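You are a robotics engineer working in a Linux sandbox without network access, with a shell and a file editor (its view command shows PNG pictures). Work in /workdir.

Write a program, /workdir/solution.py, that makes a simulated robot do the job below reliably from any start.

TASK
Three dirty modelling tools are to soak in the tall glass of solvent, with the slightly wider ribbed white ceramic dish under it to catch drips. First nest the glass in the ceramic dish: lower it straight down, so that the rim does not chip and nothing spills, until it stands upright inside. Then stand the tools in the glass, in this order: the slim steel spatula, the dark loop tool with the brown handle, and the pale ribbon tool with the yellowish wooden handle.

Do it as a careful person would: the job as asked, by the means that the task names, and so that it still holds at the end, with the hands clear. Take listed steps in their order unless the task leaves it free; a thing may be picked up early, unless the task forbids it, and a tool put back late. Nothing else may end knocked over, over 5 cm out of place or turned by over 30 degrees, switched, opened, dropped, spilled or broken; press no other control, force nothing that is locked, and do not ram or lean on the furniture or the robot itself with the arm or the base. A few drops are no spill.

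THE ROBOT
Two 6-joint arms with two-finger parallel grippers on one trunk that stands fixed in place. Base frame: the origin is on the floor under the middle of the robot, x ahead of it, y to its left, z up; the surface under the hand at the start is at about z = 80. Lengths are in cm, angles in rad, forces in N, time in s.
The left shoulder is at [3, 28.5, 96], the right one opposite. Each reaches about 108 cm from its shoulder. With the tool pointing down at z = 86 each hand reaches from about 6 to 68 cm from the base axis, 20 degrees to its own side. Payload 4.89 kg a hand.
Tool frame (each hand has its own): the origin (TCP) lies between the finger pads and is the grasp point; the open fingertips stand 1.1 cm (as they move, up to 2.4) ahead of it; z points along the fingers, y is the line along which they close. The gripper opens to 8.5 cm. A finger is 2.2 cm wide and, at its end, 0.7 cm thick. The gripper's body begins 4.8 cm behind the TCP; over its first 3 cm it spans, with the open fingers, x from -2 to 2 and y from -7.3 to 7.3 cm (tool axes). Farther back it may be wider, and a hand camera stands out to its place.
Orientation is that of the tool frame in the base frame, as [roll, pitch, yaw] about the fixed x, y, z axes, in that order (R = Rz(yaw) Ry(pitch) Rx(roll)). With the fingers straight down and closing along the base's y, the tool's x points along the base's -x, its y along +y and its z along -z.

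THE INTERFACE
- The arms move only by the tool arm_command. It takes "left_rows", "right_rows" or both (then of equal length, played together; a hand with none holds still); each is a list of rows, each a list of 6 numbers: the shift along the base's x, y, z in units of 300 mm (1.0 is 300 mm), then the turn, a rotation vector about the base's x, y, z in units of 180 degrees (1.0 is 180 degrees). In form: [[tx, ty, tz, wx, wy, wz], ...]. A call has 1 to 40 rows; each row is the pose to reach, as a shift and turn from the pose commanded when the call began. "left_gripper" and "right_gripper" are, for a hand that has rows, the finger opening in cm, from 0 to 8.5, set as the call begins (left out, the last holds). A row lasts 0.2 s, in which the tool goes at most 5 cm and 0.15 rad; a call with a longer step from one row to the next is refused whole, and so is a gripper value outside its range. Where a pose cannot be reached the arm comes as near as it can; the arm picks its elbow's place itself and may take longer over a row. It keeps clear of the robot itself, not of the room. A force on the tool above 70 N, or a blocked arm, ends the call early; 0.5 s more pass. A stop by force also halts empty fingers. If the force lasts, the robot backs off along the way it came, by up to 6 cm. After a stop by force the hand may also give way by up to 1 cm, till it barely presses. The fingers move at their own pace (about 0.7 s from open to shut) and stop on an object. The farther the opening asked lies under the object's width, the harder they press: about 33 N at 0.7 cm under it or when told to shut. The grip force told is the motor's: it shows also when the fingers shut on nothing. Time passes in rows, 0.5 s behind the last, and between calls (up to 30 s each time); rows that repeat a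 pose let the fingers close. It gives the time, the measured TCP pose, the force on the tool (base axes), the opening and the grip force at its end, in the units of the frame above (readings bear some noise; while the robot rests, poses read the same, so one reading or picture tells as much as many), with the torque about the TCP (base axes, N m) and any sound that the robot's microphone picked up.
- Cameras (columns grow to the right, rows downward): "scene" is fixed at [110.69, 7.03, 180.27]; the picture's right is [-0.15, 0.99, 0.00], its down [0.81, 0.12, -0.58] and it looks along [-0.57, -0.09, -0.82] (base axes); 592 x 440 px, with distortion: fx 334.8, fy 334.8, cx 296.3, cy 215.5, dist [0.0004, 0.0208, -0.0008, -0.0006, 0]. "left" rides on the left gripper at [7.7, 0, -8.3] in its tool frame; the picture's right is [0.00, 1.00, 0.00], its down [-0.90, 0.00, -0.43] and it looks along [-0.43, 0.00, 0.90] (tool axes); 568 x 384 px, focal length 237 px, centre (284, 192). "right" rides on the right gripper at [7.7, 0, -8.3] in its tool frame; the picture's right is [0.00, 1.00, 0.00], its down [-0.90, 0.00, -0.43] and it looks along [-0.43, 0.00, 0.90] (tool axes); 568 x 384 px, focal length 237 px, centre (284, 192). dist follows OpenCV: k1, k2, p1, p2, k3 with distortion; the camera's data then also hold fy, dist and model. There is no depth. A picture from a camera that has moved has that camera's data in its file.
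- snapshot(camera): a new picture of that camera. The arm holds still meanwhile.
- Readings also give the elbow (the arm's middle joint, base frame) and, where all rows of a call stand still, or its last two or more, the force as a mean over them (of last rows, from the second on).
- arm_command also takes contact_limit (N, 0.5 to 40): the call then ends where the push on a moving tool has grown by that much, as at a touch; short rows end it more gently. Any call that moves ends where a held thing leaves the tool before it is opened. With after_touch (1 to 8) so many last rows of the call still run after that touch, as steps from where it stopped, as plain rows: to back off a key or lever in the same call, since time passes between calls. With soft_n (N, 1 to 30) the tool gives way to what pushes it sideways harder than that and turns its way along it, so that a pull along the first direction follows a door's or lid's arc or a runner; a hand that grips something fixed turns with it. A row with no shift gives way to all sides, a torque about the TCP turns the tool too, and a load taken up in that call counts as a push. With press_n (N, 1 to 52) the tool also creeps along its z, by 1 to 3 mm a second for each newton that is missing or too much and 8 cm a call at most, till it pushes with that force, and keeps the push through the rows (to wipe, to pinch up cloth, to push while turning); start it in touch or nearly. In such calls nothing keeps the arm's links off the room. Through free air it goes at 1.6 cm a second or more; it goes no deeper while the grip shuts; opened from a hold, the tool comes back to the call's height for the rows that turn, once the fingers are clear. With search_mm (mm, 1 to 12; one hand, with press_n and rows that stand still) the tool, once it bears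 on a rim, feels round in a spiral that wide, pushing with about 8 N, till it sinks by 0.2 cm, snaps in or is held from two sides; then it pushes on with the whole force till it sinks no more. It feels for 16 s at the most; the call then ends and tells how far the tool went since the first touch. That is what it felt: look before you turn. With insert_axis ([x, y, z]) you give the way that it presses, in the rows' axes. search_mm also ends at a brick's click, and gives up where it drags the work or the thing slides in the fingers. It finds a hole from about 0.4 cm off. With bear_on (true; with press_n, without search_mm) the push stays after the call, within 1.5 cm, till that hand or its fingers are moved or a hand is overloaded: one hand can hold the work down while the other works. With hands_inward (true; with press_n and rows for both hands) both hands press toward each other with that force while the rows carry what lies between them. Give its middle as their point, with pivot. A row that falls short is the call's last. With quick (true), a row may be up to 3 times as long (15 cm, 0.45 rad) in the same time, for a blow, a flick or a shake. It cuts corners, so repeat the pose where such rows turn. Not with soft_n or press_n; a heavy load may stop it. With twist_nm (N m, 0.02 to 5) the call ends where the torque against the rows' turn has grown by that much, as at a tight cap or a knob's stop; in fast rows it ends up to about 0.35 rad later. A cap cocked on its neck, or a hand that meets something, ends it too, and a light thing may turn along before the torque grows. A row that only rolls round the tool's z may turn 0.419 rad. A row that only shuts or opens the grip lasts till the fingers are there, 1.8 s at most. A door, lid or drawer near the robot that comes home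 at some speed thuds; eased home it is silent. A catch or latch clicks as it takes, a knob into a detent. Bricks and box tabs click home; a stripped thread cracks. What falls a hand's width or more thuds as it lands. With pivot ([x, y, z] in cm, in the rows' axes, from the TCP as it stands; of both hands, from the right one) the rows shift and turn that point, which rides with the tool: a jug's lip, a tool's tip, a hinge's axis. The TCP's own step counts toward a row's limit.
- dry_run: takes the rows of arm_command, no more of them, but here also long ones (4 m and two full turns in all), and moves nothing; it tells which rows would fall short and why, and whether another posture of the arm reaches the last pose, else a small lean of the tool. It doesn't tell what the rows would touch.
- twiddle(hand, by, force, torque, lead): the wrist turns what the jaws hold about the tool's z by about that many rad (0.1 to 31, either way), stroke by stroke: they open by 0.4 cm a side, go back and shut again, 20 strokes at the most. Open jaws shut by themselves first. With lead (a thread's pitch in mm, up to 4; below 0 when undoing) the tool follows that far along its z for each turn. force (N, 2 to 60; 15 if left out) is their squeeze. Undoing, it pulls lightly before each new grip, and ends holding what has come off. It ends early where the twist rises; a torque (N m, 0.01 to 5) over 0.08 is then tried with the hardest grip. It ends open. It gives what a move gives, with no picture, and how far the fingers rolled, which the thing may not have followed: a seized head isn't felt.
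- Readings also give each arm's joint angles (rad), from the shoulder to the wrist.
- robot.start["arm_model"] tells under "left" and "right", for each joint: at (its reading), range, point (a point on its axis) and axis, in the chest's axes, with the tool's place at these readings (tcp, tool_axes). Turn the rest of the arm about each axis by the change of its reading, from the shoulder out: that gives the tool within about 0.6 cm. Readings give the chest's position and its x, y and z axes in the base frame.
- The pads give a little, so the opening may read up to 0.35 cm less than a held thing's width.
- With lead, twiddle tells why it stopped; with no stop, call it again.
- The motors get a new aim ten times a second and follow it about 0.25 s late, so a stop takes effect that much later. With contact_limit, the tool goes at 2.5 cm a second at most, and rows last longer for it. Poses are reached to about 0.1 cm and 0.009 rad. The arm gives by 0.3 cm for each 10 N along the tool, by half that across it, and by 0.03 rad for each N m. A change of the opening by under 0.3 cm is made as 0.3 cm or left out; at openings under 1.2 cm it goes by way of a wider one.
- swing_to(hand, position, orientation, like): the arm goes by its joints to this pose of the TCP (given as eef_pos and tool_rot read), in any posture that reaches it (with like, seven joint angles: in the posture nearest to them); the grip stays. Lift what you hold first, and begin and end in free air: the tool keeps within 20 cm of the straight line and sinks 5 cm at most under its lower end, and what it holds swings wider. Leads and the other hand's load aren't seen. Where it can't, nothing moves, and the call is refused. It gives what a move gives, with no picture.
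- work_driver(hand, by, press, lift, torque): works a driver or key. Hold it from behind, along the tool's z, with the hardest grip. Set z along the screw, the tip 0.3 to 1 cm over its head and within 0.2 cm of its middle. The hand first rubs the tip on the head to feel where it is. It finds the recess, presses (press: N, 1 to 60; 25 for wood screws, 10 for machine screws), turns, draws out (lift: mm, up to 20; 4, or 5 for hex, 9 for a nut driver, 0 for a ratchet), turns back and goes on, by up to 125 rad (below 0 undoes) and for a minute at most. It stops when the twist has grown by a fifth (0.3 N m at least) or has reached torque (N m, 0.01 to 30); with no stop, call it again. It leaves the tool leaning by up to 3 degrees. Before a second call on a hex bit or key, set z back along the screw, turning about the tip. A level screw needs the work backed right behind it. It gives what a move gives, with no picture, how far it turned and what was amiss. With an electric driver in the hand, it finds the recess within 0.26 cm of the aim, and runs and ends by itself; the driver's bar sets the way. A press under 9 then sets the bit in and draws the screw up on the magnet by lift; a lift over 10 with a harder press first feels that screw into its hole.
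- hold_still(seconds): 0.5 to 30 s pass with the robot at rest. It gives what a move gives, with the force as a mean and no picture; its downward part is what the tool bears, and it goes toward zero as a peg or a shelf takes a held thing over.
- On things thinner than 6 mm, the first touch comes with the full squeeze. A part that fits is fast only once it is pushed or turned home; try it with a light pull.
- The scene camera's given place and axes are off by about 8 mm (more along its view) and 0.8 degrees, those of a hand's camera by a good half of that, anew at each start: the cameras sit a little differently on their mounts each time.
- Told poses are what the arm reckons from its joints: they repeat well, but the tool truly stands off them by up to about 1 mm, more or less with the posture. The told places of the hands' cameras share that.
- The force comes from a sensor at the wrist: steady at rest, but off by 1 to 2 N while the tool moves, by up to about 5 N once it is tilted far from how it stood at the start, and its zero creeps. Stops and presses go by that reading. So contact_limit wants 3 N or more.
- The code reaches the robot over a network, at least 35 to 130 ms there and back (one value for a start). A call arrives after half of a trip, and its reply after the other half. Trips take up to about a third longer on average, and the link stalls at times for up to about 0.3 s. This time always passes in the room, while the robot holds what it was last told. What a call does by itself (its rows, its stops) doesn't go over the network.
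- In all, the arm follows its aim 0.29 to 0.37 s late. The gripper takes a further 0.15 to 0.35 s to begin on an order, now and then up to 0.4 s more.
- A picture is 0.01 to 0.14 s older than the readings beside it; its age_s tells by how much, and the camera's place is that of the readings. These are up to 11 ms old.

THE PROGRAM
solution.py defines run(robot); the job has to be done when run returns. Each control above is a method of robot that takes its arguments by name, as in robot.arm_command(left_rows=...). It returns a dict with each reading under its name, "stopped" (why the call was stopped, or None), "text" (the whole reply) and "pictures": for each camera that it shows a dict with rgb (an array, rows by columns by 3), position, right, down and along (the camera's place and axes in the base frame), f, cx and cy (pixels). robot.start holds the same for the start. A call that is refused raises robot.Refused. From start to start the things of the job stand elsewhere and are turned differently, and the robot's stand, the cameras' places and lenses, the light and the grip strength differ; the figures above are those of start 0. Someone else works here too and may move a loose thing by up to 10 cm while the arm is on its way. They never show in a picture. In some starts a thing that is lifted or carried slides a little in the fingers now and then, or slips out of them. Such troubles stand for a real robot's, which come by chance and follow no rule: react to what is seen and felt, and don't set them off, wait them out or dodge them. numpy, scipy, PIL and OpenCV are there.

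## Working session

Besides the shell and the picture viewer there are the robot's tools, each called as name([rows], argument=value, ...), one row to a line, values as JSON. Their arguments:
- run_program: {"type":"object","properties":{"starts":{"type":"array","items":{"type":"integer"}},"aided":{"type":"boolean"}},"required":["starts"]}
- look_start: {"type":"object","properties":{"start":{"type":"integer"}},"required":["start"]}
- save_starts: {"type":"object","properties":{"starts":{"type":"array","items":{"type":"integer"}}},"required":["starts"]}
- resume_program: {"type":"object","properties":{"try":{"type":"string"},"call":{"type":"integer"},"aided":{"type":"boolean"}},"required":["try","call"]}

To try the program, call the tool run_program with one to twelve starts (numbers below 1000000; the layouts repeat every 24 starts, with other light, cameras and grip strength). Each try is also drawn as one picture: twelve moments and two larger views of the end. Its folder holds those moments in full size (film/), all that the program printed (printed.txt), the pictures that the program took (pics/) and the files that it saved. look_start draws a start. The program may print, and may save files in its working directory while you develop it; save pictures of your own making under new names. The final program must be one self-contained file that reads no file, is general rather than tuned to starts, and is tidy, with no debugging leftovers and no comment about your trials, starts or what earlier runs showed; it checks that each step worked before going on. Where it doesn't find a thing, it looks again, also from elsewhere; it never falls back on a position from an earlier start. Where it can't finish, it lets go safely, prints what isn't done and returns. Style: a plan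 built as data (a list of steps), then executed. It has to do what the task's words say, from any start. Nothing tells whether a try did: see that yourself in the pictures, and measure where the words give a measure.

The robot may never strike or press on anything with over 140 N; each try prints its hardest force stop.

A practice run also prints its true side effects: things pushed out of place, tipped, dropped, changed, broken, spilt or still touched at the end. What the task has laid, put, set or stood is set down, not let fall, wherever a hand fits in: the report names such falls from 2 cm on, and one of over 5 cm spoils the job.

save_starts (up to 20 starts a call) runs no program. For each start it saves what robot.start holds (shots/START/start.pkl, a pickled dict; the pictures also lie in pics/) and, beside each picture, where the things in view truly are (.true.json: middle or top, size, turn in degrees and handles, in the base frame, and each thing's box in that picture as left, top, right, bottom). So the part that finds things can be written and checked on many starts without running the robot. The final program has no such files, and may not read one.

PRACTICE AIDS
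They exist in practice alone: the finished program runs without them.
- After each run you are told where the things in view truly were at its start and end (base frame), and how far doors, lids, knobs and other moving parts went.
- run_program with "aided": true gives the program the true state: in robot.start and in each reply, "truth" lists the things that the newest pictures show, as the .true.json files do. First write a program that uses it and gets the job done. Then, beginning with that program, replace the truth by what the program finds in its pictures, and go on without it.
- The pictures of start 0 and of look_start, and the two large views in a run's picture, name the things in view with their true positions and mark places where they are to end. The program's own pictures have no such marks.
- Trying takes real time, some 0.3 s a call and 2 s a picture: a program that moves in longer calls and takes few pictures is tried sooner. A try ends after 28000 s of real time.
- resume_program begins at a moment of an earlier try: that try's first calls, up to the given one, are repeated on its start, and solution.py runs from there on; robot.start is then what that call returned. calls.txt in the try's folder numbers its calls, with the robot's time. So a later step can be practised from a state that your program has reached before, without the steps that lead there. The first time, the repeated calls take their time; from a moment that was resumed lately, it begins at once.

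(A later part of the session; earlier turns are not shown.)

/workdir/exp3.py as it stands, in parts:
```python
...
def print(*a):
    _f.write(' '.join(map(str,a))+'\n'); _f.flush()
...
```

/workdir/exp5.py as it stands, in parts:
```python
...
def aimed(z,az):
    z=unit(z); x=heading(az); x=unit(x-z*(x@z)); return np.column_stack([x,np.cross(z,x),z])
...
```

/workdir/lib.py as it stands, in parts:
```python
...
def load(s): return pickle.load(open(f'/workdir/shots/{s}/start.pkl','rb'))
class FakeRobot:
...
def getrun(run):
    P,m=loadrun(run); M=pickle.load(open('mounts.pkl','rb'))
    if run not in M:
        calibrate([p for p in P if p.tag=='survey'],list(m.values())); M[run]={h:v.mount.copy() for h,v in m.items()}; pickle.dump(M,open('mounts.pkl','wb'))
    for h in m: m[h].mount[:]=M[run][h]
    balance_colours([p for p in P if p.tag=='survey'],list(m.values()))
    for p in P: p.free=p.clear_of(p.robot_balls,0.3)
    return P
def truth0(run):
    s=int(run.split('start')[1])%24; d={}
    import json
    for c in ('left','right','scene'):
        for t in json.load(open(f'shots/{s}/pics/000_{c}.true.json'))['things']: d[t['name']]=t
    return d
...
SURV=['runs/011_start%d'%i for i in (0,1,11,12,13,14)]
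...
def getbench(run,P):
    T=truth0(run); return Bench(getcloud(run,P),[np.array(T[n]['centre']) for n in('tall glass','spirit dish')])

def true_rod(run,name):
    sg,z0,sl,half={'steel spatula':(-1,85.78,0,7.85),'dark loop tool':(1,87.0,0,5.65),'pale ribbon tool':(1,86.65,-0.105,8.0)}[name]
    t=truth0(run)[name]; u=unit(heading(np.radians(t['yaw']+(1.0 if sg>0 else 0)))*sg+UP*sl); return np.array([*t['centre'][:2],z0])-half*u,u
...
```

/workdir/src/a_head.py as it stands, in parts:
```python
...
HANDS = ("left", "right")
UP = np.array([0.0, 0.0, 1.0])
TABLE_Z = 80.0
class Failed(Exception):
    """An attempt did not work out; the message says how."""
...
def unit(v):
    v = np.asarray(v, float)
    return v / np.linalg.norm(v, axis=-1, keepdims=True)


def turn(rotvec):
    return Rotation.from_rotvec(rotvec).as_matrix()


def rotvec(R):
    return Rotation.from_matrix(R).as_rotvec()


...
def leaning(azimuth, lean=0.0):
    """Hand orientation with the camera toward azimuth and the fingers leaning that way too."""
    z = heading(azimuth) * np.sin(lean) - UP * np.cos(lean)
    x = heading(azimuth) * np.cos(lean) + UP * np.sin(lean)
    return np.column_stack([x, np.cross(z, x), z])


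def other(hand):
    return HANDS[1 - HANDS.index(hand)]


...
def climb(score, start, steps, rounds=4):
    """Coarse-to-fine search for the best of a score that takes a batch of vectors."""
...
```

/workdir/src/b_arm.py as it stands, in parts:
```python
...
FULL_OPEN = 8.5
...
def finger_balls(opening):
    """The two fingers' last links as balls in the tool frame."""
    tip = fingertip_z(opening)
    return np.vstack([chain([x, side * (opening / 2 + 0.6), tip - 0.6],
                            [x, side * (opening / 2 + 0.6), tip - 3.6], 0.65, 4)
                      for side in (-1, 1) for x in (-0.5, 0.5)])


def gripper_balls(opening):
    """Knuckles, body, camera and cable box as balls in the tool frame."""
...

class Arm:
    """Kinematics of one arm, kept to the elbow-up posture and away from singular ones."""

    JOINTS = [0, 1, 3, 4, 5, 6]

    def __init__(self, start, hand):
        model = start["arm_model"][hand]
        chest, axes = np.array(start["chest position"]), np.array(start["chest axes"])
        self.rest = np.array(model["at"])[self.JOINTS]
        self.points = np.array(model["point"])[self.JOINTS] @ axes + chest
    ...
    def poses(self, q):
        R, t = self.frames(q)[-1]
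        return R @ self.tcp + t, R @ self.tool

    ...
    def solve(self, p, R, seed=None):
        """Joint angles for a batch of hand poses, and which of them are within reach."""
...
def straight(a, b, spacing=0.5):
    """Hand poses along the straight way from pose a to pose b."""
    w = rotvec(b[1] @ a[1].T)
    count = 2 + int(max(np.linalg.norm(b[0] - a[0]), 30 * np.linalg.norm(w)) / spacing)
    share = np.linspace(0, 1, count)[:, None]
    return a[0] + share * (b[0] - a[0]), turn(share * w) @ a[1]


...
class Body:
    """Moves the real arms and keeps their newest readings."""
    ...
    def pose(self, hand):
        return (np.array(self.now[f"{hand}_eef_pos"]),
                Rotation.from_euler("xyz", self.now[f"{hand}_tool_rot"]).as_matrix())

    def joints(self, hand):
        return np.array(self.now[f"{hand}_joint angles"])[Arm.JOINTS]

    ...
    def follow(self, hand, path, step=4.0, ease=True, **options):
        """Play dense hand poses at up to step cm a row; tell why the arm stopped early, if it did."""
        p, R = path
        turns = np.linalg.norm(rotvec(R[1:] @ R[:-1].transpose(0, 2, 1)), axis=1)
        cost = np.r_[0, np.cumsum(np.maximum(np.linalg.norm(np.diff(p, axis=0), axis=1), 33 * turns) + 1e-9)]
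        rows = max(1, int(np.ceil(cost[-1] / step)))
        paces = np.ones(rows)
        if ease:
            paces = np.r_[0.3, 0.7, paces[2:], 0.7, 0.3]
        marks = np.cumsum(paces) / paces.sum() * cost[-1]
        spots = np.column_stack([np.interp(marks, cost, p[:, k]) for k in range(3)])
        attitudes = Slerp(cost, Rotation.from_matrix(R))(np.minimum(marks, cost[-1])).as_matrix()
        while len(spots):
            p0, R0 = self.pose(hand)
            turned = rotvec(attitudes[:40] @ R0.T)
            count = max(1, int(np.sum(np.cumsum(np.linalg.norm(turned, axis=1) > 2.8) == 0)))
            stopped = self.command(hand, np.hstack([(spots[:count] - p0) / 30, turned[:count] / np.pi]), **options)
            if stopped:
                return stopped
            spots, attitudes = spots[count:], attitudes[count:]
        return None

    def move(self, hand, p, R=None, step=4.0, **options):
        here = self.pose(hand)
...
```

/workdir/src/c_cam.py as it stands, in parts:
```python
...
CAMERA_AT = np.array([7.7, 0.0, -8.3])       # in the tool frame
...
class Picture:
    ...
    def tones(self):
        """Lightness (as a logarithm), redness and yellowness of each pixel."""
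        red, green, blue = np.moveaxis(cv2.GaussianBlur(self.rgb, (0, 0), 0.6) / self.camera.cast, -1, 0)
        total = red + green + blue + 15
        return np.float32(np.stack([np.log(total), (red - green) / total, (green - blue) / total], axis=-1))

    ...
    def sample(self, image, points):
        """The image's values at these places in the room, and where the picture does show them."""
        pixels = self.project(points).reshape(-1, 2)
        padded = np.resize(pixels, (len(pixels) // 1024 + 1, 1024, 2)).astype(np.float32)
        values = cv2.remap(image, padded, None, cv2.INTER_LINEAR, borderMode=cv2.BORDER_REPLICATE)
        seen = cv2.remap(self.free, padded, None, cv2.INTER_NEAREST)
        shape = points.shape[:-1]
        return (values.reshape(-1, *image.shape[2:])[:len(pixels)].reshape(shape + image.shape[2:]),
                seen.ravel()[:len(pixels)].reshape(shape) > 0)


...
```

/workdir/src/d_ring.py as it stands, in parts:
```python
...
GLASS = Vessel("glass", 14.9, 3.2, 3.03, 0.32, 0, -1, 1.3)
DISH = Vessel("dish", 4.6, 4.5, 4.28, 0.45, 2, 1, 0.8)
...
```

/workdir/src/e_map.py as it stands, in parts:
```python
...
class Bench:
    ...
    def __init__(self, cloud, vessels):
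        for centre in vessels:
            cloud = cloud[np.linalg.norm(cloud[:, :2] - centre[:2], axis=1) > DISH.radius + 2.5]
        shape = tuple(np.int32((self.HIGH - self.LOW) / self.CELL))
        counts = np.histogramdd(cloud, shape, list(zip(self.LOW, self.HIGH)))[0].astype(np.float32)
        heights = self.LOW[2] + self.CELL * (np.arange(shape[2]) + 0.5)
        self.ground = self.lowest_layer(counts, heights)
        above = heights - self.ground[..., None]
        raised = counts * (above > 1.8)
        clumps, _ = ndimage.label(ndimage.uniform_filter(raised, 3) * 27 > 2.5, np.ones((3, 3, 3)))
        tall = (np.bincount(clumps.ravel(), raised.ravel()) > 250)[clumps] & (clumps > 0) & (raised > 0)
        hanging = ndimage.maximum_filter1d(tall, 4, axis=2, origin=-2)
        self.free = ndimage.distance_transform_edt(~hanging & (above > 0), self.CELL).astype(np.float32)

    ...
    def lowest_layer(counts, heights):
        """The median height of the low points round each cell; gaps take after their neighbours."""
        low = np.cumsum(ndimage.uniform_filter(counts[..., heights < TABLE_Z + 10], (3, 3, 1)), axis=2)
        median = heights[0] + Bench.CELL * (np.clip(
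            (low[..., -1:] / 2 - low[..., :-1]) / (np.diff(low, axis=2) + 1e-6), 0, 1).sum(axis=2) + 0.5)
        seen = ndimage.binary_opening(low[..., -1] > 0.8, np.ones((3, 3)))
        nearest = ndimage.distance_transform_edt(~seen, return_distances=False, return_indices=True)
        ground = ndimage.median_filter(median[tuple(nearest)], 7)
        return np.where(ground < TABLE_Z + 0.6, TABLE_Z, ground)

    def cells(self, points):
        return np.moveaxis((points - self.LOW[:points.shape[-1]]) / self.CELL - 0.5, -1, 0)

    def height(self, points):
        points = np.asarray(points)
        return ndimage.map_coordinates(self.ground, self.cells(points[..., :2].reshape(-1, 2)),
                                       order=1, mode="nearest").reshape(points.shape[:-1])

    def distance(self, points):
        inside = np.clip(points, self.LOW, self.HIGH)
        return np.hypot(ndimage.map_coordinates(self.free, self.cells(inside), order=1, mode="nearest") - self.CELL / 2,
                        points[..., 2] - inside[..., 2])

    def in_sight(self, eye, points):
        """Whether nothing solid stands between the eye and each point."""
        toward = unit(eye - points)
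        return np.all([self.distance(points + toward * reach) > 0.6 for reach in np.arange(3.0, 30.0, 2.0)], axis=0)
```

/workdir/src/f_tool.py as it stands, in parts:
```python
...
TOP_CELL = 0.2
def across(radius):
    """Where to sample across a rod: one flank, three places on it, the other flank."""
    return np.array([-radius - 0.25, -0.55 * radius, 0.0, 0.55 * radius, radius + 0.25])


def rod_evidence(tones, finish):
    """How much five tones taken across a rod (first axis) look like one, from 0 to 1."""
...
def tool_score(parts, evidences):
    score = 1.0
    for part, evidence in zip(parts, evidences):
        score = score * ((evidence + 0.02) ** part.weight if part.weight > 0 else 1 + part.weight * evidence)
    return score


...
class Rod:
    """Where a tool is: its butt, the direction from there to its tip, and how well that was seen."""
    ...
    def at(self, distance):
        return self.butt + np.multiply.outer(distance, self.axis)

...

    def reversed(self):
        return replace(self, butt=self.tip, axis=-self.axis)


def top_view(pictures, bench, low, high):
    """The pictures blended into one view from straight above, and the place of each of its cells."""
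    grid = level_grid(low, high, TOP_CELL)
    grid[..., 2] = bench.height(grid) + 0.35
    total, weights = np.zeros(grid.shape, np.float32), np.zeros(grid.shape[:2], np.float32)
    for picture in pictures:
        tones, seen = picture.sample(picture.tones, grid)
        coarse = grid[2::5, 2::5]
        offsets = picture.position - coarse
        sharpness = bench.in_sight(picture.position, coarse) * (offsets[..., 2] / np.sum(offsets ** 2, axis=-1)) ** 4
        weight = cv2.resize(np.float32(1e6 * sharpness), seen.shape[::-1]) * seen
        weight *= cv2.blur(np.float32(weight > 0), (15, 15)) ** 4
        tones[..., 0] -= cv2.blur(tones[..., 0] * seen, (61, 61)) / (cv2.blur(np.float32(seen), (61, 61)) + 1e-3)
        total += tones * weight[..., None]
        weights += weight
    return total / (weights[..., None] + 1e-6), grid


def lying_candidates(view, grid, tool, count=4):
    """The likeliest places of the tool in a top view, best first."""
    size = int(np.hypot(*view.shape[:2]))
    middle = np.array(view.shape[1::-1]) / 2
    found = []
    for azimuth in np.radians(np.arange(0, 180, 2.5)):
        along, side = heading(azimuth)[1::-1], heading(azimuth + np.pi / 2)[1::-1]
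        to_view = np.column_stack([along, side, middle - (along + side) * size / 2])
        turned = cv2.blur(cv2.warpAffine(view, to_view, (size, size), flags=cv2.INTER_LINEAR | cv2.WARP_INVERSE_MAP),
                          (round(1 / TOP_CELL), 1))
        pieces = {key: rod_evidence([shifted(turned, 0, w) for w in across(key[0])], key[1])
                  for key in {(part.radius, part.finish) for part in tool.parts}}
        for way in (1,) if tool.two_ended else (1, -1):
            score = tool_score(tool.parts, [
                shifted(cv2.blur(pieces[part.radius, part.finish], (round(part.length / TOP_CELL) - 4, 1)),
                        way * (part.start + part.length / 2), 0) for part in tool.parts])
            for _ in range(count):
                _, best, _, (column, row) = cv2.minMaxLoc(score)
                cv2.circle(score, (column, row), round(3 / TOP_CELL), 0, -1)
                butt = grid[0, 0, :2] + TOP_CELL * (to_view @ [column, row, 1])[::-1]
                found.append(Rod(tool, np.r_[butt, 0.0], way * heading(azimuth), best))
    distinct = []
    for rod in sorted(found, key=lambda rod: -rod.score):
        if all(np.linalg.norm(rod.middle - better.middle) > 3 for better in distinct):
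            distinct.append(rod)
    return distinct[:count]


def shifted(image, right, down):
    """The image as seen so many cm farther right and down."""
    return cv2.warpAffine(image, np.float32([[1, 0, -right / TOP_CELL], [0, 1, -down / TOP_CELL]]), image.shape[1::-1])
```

View /workdir/v/a.png

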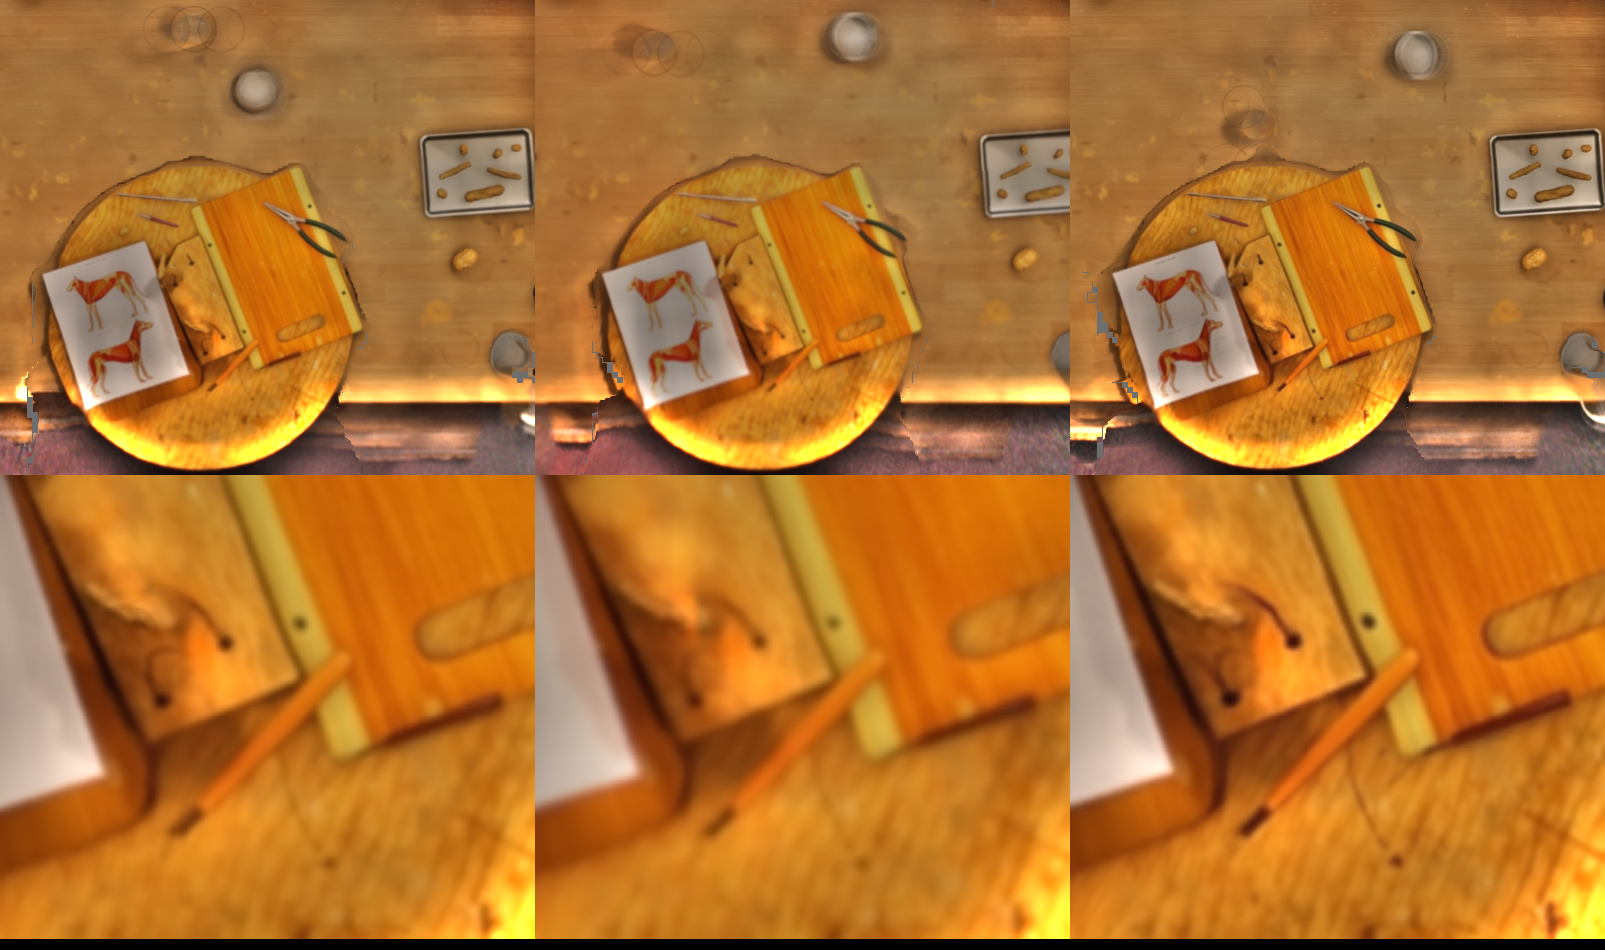

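```bash
cd /workdir; python - <<'E'
s=open('src/b_arm.py').read()
s=s.replace('''            if stopped:
                return stopped
            spots,''','''            if stopped:
                return stopped
            p1, R1 = self.pose(hand)
            if np.linalg.norm(p1 - spots[count - 1]) + 15 * np.linalg.norm(rotvec(R1 @ attitudes[count - 1].T)) > 1.5:
                return "the arm fell short of its aim"
            spots,''')
s=s.replace('''def other(hand)''','''def other(hand)''')
s=s.replace('''class Arm:
''','''def hand_balls(opening, margin=0.0):
    return padded(np.vstack([finger_balls(opening), gripper_balls(opening)]), margin)


def padded(balls, margin):
    return balls + [0, 0, 0, margin]


class Arm:
''')
open('src/b_arm.py','w').write(s)
s=open('src/c_cam.py').read()
s=s.replace("padded = np.resize","rows = np.resize").replace("image, padded, None","image, rows, None").replace("self.free, padded, None","self.free, rows, None")
s=s.replace("cv2.GaussianBlur(self.rgb, (0, 0), 0.6) / self.camera.cast","self.rgb / self.camera.cast")
open('src/c_cam.py','w').write(s)
s=open('src/a_head.py').read()
s=s.replace('''def other(hand):''','''def aimed(z, toward):
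    """Orientations with the third axis along z and the first as near as can be to toward."""
    z = unit(z)
    x = unit(toward - z * np.sum(toward * z, axis=-1, keepdims=True))
    return np.stack([x, np.cross(z, x), np.broadcast_to(z, x.shape)], axis=-1)


def other(hand):''')
open('src/a_head.py','w').write(s)
s=open('src/f_tool.py').read()
s=s.replace('''    def reversed(self):
        return replace(self, butt=self.tip, axis=-self.axis)
''','''    def reversed(self):
        return replace(self, butt=self.tip, axis=-self.axis)

    def carried(self, p, R):
        """From a hand's frame into the room."""
        return replace(self, butt=p + R @ self.butt, axis=R @ self.axis)

    def seen_from(self, p, R):
        """From the room into a hand's frame."""
        return replace(self, butt=(self.butt - p) @ R, axis=self.axis @ R)

    def balls(self):
        stations = np.linspace(0.3, self.tool.length - self.tool.tip_radius, 16)
        solid = [part for part in self.tool.parts if part.weight > 0]
        radii = np.interp(stations, [part.start + part.length / 2 for part in solid], [part.radius for part in solid])
        return np.column_stack([self.at(stations), np.r_[radii[:-1], self.tool.tip_radius]])


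def rod_scores(pictures, tool, butts, axes, coloured=True):
    """How well the pictures show the tool at each of these places, from 0 to 1."""
    sums, counts = np.zeros((2, len(tool.parts), len(butts)))
    for picture in pictures:
        sides = unit(np.cross(axes, butts + axes * tool.length / 2 - picture.position))[:, None, None]
        for index, part in enumerate(tool.parts):
            stations = part.start + np.arange(part.length)[:, None] + [0.17, 0.5, 0.83]
            line = butts[:, None, None] + stations[..., None] * axes[:, None, None]
            tones, seen = picture.sample(picture.tones, line + np.multiply.outer(across(part.radius), sides))
            seen = seen.all(axis=(0, 3))
            sums[index] += np.sum(seen * rod_evidence(tones.mean(axis=3), part.finish if coloured else None), axis=1)
            counts[index] += seen.sum(axis=1)
    return tool_score(tool.parts, (sums + 0.06) / (counts + 0.2))


def fit_rod(pictures, rod, side, pivot, steps, coloured=True):
    """Refine a rod. The steps: along it, toward side, across both, and turns about pivot toward the last two."""
    frame = aimed(rod.axis, side).T[[2, 0, 1]]

    def places(x):
        axes = unit(rod.axis + x[:, 3:] @ frame[1:])
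        return rod.at(pivot) + x[:, :3] @ frame - pivot * axes, axes

    def score(x):
        return rod_scores(pictures, rod.tool, *places(x), coloured)

    best = climb(score, np.zeros(5), steps)[None]
    butts, axes = places(best)
    return Rod(rod.tool, butts[0], axes[0], float(score(best)[0]))


def laid_on(bench, rod):
    """The rod, given from above, resting on the highest ground under each of its halves."""
    stations = np.linspace(0, rod.tool.length, 16)
    slope, level = np.polyfit(stations, bench.height(rod.at(stations)), 1)
    return replace(rod, butt=np.r_[rod.butt[:2], level + 0.35], axis=unit(np.r_[unit(rod.axis[:2]), slope]))
''').replace('resting on the highest ground under each of its halves','resting on the ground under it')
s=s.replace('''    return total / (weights[..., None] + 1e-6), grid''','''    roughness = cv2.morphologyEx(np.float32(grid[..., 2]), cv2.MORPH_GRADIENT, np.ones((7, 7)))
    usable = (weights > 1e-3) & (roughness < 1.8) & bench.covers(grid)
    return np.where(usable[..., None], total / (weights[..., None] + 1e-9), np.nan).astype(np.float32), grid''')
s=s.replace('''        turned = cv2.blur(cv2.warpAffine(view, to_view, (size, size), flags=cv2.INTER_LINEAR | cv2.WARP_INVERSE_MAP),
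                          (round(1 / TOP_CELL), 1))
        pieces = {key: rod_evidence([shifted(turned, 0, w) for w in across(key[0])], key[1])
''','''        turned = cv2.warpAffine(view, to_view, (size, size), flags=cv2.INTER_LINEAR | cv2.WARP_INVERSE_MAP,
                                borderValue=(np.nan,) * 3)
        turned = cv2.filter2D(turned, -1, np.full((1, round(1 / TOP_CELL)), TOP_CELL))
        pieces = {key: np.nan_to_num(rod_evidence([shifted(turned, 0, w) for w in across(key[0])], key[1]))
''')
open('src/f_tool.py','w').write(s)
s=open('src/e_map.py').read()
s=s.replace('''        self.ground = self.lowest_layer(counts, heights)
''','''        self.ground, seen = self.lowest_layer(counts, heights)
        self.extent = ndimage.binary_fill_holes(cv2.morphologyEx(np.uint8(seen), cv2.MORPH_CLOSE, np.ones((25, 25))))
''').replace("        return np.where(ground < TABLE_Z + 0.6, TABLE_Z, ground)","        return np.where(ground < TABLE_Z + 0.6, TABLE_Z, ground), seen")
s=s.replace('''    def distance(self, points):''','''    def covers(self, points):
        return ndimage.map_coordinates(self.extent, self.cells(points[..., :2]), order=0)

    def distance(self, points):''')
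open('src/e_map.py','w').write(s)
E
cat > src/g_plan.py <<'E'


# ---------------------------------------------------------------- planning moves

ROUGH_HAND = np.array([[0, 0, -1, 4.5], [0, 4, -6, 4], [0, -4, -6, 4], [7, 0, -10, 3.5], [0, 0, -12, 5.0]])
LINK_MARGIN = 1.5         # kept between the arm's links and the room
ARM_GAP = 6.0             # kept between the two arms
JOINT_TRAVEL = np.array([50.0, 50.0, 40.0, 20.0, 16.0, 8.0])      # cm that a turn of 1 rad is worth
CAMERA_AIM = aimed([-0.2, 0, 1], np.array([1.0, 0, 0]))           # the middle of the view past the fingers


def gaps(centres, radii, other_centres, other_radii):
    """The narrowest gap between two sets of balls, for each pose in a batch."""
    squares = (np.sum(centres ** 2, axis=-1)[..., None] + np.sum(other_centres ** 2, axis=-1)[..., None, :]
               - 2 * centres @ np.swapaxes(other_centres, -1, -2))
    return (np.sqrt(np.abs(squares)) - radii[:, None] - other_radii).min(axis=(-2, -1))


def travel(a, b):
    return np.linalg.norm((a - b) * JOINT_TRAVEL, axis=-1)


def through(poses, spacing=0.5):
    """Hand poses along straight ways through these poses."""
    legs = [straight(a, b, spacing) for a, b in zip(poses, poses[1:])]
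    return np.vstack([leg[0] for leg in legs]), np.vstack([leg[1] for leg in legs])


class Room:
    """What is known of the things round the robot, and the ways past them."""

    def __init__(self, body):
        self.body = body
        self.bench = None
        self.rims = {}            # vessel: the centre of its rim
        self.standing = {}        # tool: its rod in the glass
        self.random = np.random.default_rng(0)

    def top_of(self, vessel):
        tools = [rod.butt[2] + 0.3 for rod in self.standing.values() if vessel is GLASS]
        return max([self.rims[vessel][2], *tools])

    def distance(self, points, ignore=()):
        distance = self.bench.distance(points)
        for vessel, rim in self.rims.items():
            if vessel not in ignore:
                out = np.linalg.norm(points[..., :2] - rim[:2], axis=-1) - vessel.radius
                up = points[..., 2] - self.top_of(vessel)
                outside = np.hypot(np.maximum(out, 0), np.maximum(up, 0))
                distance = np.minimum(distance, outside + np.minimum(np.maximum(out, up), 0))
        return distance

    def rough_balls(self, hand, postures=None):
        """All the room an arm takes up in these postures, or as it stands."""
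        centres, radii = self.body.arms[hand].balls(self.body.joints(hand) if postures is None else postures, ROUGH_HAND)
        return centres.reshape(-1, 3), np.tile(radii, len(centres))

    def slack(self, hand, q, on_hand, ignore=(), other_postures=None):
        """The least room to spare in each posture, with the balls on_hand riding along."""
        arm = self.body.arms[hand]
        centres, radii = arm.balls(q, on_hand)
        radii[:-len(on_hand)] += LINK_MARGIN
        slack = (self.distance(centres, ignore) - radii).min(axis=1)
        centres, radii = arm.balls(q, ROUGH_HAND)
        inner, outer = slice(len(arm.links[1]) + len(arm.links[2])), slice(-len(ROUGH_HAND), None)
        own = gaps(centres[:, outer], radii[outer], centres[:, inner], radii[inner]) - 1.0
        apart = gaps(centres, radii, *self.rough_balls(other(hand), other_postures)) - ARM_GAP
        return np.minimum(slack, np.minimum(own, apart))

    def reach(self, hand, p, R, on_hand, ignore=(), other_postures=None):
        """The postures for a batch of hand poses and their slack, which is -inf out of reach."""
        q, reached = self.body.arms[hand].solve(p, R)
        return q, np.where(reached, self.slack(hand, q, on_hand, ignore, other_postures), -np.inf)

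    def way_slack(self, hand, poses, on_hand, ignore=(), other_postures=None):
        """The least slack on the straight ways through these hand poses."""
        q, slack = self.reach(hand, *through(poses, 1.5), on_hand, ignore, other_postures)
        return slack.min() if np.abs(np.diff(q, axis=0)).max() < 0.3 else -np.inf

    def route(self, hand, goal, on_hand, low=None):
        """Dense hand poses along a clear way to the posture goal; it keeps the point low near the ground."""
        arm, start = self.body.arms[hand], self.body.joints(hand)
        allowed = min(0.0, self.slack(hand, np.array([start, goal]), on_hand).min())

        def postures(bends, count):
            share = np.linspace(0, 1, count)[:, None]
            q = start + share * (goal - start) + np.sin(np.pi * share * np.arange(1, 5)) @ bends
            return np.clip(q, np.minimum(arm.low, start), np.maximum(arm.high, start))

        def costs(bends):
            q = postures(bends, 36)
            lack = np.maximum(allowed - self.slack(hand, q.reshape(-1, 6), on_hand), 0).reshape(len(q), -1)
            cost = travel(q[:, 1:], q[:, :-1]).sum(axis=1) + 30 * lack.sum(axis=1) + 200 * lack.max(axis=1)
            if low is not None:
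                p, R = arm.poses(q.reshape(-1, 6))
                points = p + R @ low
                cost += 6 * (points[:, 2] - self.bench.height(points)).reshape(len(q), -1).mean(axis=1)
            return cost

        def is_clear(bends):
            return self.slack(hand, postures(bends, 200), on_hand).min() > allowed - 0.3

        best = np.zeros((4, 6))
        if low is None and is_clear(best):
            return arm.poses(postures(best, 200))
        for reserve in (0.0, 0.6, 1.2, 0.9):
            mean = np.outer([1, 0, 0.25, 0], reserve * (arm.rest - (start + goal) / 2) * [0, 1, 1, 1, 1, 0])
            spread = np.outer([1.0, 0.5, 0.3, 0.2], [0.15, 0.15, 0.2, 0.25, 0.25, 0.3])
            best = mean
            for _ in range(16):
                bends = np.concatenate([best[None], mean + spread * self.random.standard_normal((70, 4, 6))])
                elite = bends[np.argsort(costs(bends))[:10]]
                best, mean, spread = elite[0], elite.mean(axis=0), 0.6 * spread + 0.4 * elite.std(axis=0)
            if is_clear(best):
                return arm.poses(postures(best, 200))
        raise Failed(f"found no clear way for the {hand} arm")

    def viewpoints(self, hand, target, distance, other_postures=None):
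        """The postures that have the target in clear view, and the direction from it to the camera in each."""
        azimuth, elevation, roll = (np.radians(a).ravel() for a in np.meshgrid(
            np.arange(0, 360, 20), (20, 32, 45, 58, 71, 84), (0, 45, -45, 90, -90, 180)))
        directions = np.column_stack([np.cos(azimuth) * np.cos(elevation), np.sin(azimuth) * np.cos(elevation),
                                      np.sin(elevation)])
        R = aimed(-directions, UP) @ turn(np.outer(roll, UP)) @ CAMERA_AIM.T
        eyes = target + distance * directions
        q, slack = self.reach(hand, eyes - R @ CAMERA_AT, R, hand_balls(FULL_OPEN, 2.5), (), other_postures)
        sight = target + directions[:, None] * np.linspace(6, distance, 8)[:, None]
        open_view = gaps(sight, np.full(8, 1.0), *self.rough_balls(other(hand), other_postures)) > 0
        usable = (slack > 0) & open_view & self.bench.in_sight(eyes, target)
        return q[usable], directions[usable]
E
cat > t6.py <<'E'
from lib import *
import time
run=SURV[0]; P=getrun(run); b=getbench(run,P); B=Body(FakeRobot(load(0))); room=Room(B); room.bench=b; T=truth0(run)
room.rims={GLASS:np.array([25.8,-6.1,94.9]),DISH:np.array([38,6.3,84.6])}
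for h in HANDS:
    print(room.slack(h,B.joints(h),hand_balls(8.5,2)))
    for tgt in (92,10,87),(94,1,87),(59,-14,86),(38,6,90),(86,-8,87):
        t=time.time(); q,d=room.viewpoints(h,np.array(tgt,float),22); print(h,tgt,len(q),np.unique(np.round(np.degrees(np.arcsin(d[:,2]))),return_counts=True),time.time()-t)
o,u=true_rod(run,'pale ribbon tool'); R=leaning(np.arctan2(u[1],u[0]),np.radians(55)); p=o+2*u-R@[-.78,0,2.15]
for back in 0,3,6,9,12: print(room.reach('left',p-back*u*[1,1,0]+UP*(3+back*.5),R,hand_balls(2.8)))
q=room.reach('left',p-8*u+UP*6,R,hand_balls(2.8))[0][0]
t=time.time(); path=room.route('left',q,hand_balls(2.8,1.5)); print(time.time()-t,path[0][::25])
t=time.time(); path=room.route('left',q,hand_balls(2.8,1.5),low=np.zeros(3)); print(time.time()-t,path[0][::25])
E
python t6.py
```

```text
[2.63]
left (92, 10, 87) 84 (array([20., 32., 45., 58., 71., 84.]), array([ 5,  4, 26, 23, 12, 14])) 0.09748220443725586
left (94, 1, 87) 25 (array([20., 32., 45., 58., 71.]), array([ 2,  2, 12,  5,  4])) 0.09684443473815918
left (59, -14, 86) 119 (array([20., 32., 45., 58., 71., 84.]), array([ 6, 12, 28, 34, 22, 17])) 0.09667515754699707
left (38, 6, 90) 421 (array([20., 32., 45., 58., 71., 84.]), array([ 30,  52,  65,  82,  92, 100])) 0.09592914581298828
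left (86, -8, 87) 1 (array([45.]), array([1])) 0.09622693061828613
[7.49]
right (92, 10, 87) 4 (array([45.]), array([4])) 0.09649348258972168
right (94, 1, 87) 7 (array([45., 58., 71.]), array([4, 2, 1])) 0.09633278846740723
right (59, -14, 86) 299 (array([20., 32., 45., 58., 71., 84.]), array([17, 29, 47, 64, 65, 77])) 0.0957193374633789
right (38, 6, 90) 251 (array([20., 32., 45., 58., 71., 84.]), array([14, 34, 40, 47, 59, 57])) 0.09630346298217773
right (86, -8, 87) 37 (array([32., 45., 58., 71., 84.]), array([ 2,  8, 12,  8,  7])) 0.09536480903625488
(array([[0.14, 0.89, 1.36, 3.12, 1.09, 2.77]]), array([1.47]))
(array([[0.11, 0.81, 1.47, 3.14, 1.07, 2.75]]), array([2.45]))
(array([[0.09, 0.73, 1.56, 3.15, 1.05, 2.73]]), array([2.59]))
(array([[0.06, 0.66, 1.65, 3.15, 1.03, 2.71]]), array([2.59]))
(array([[0.02, 0.59, 1.74, 3.15, 1.01, 2.68]]), array([2.58]))
0.0052716732025146484 [[ 53.24  17.69 119.07]
 [ 59.39  15.8  115.75]
 [ 64.96  14.27 112.52]
 [ 69.87  13.08 109.4 ]
 [ 74.05  12.21 106.42]
 [ 77.42  11.62 103.58]
 [ 79.94  11.29 100.88]
 [ 81.57  11.16  98.32]]
0.9102423191070557 [[ 53.24  17.69 119.07]
 [ 55.66  15.41  99.57]
 [ 53.87  14.47  91.72]
 [ 57.75  12.53  91.94]
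 [ 66.72   9.47  92.73]
 [ 72.51   7.58  91.83]
 [ 73.93   7.85  91.44]
 [ 76.74   9.23  93.22]]
```

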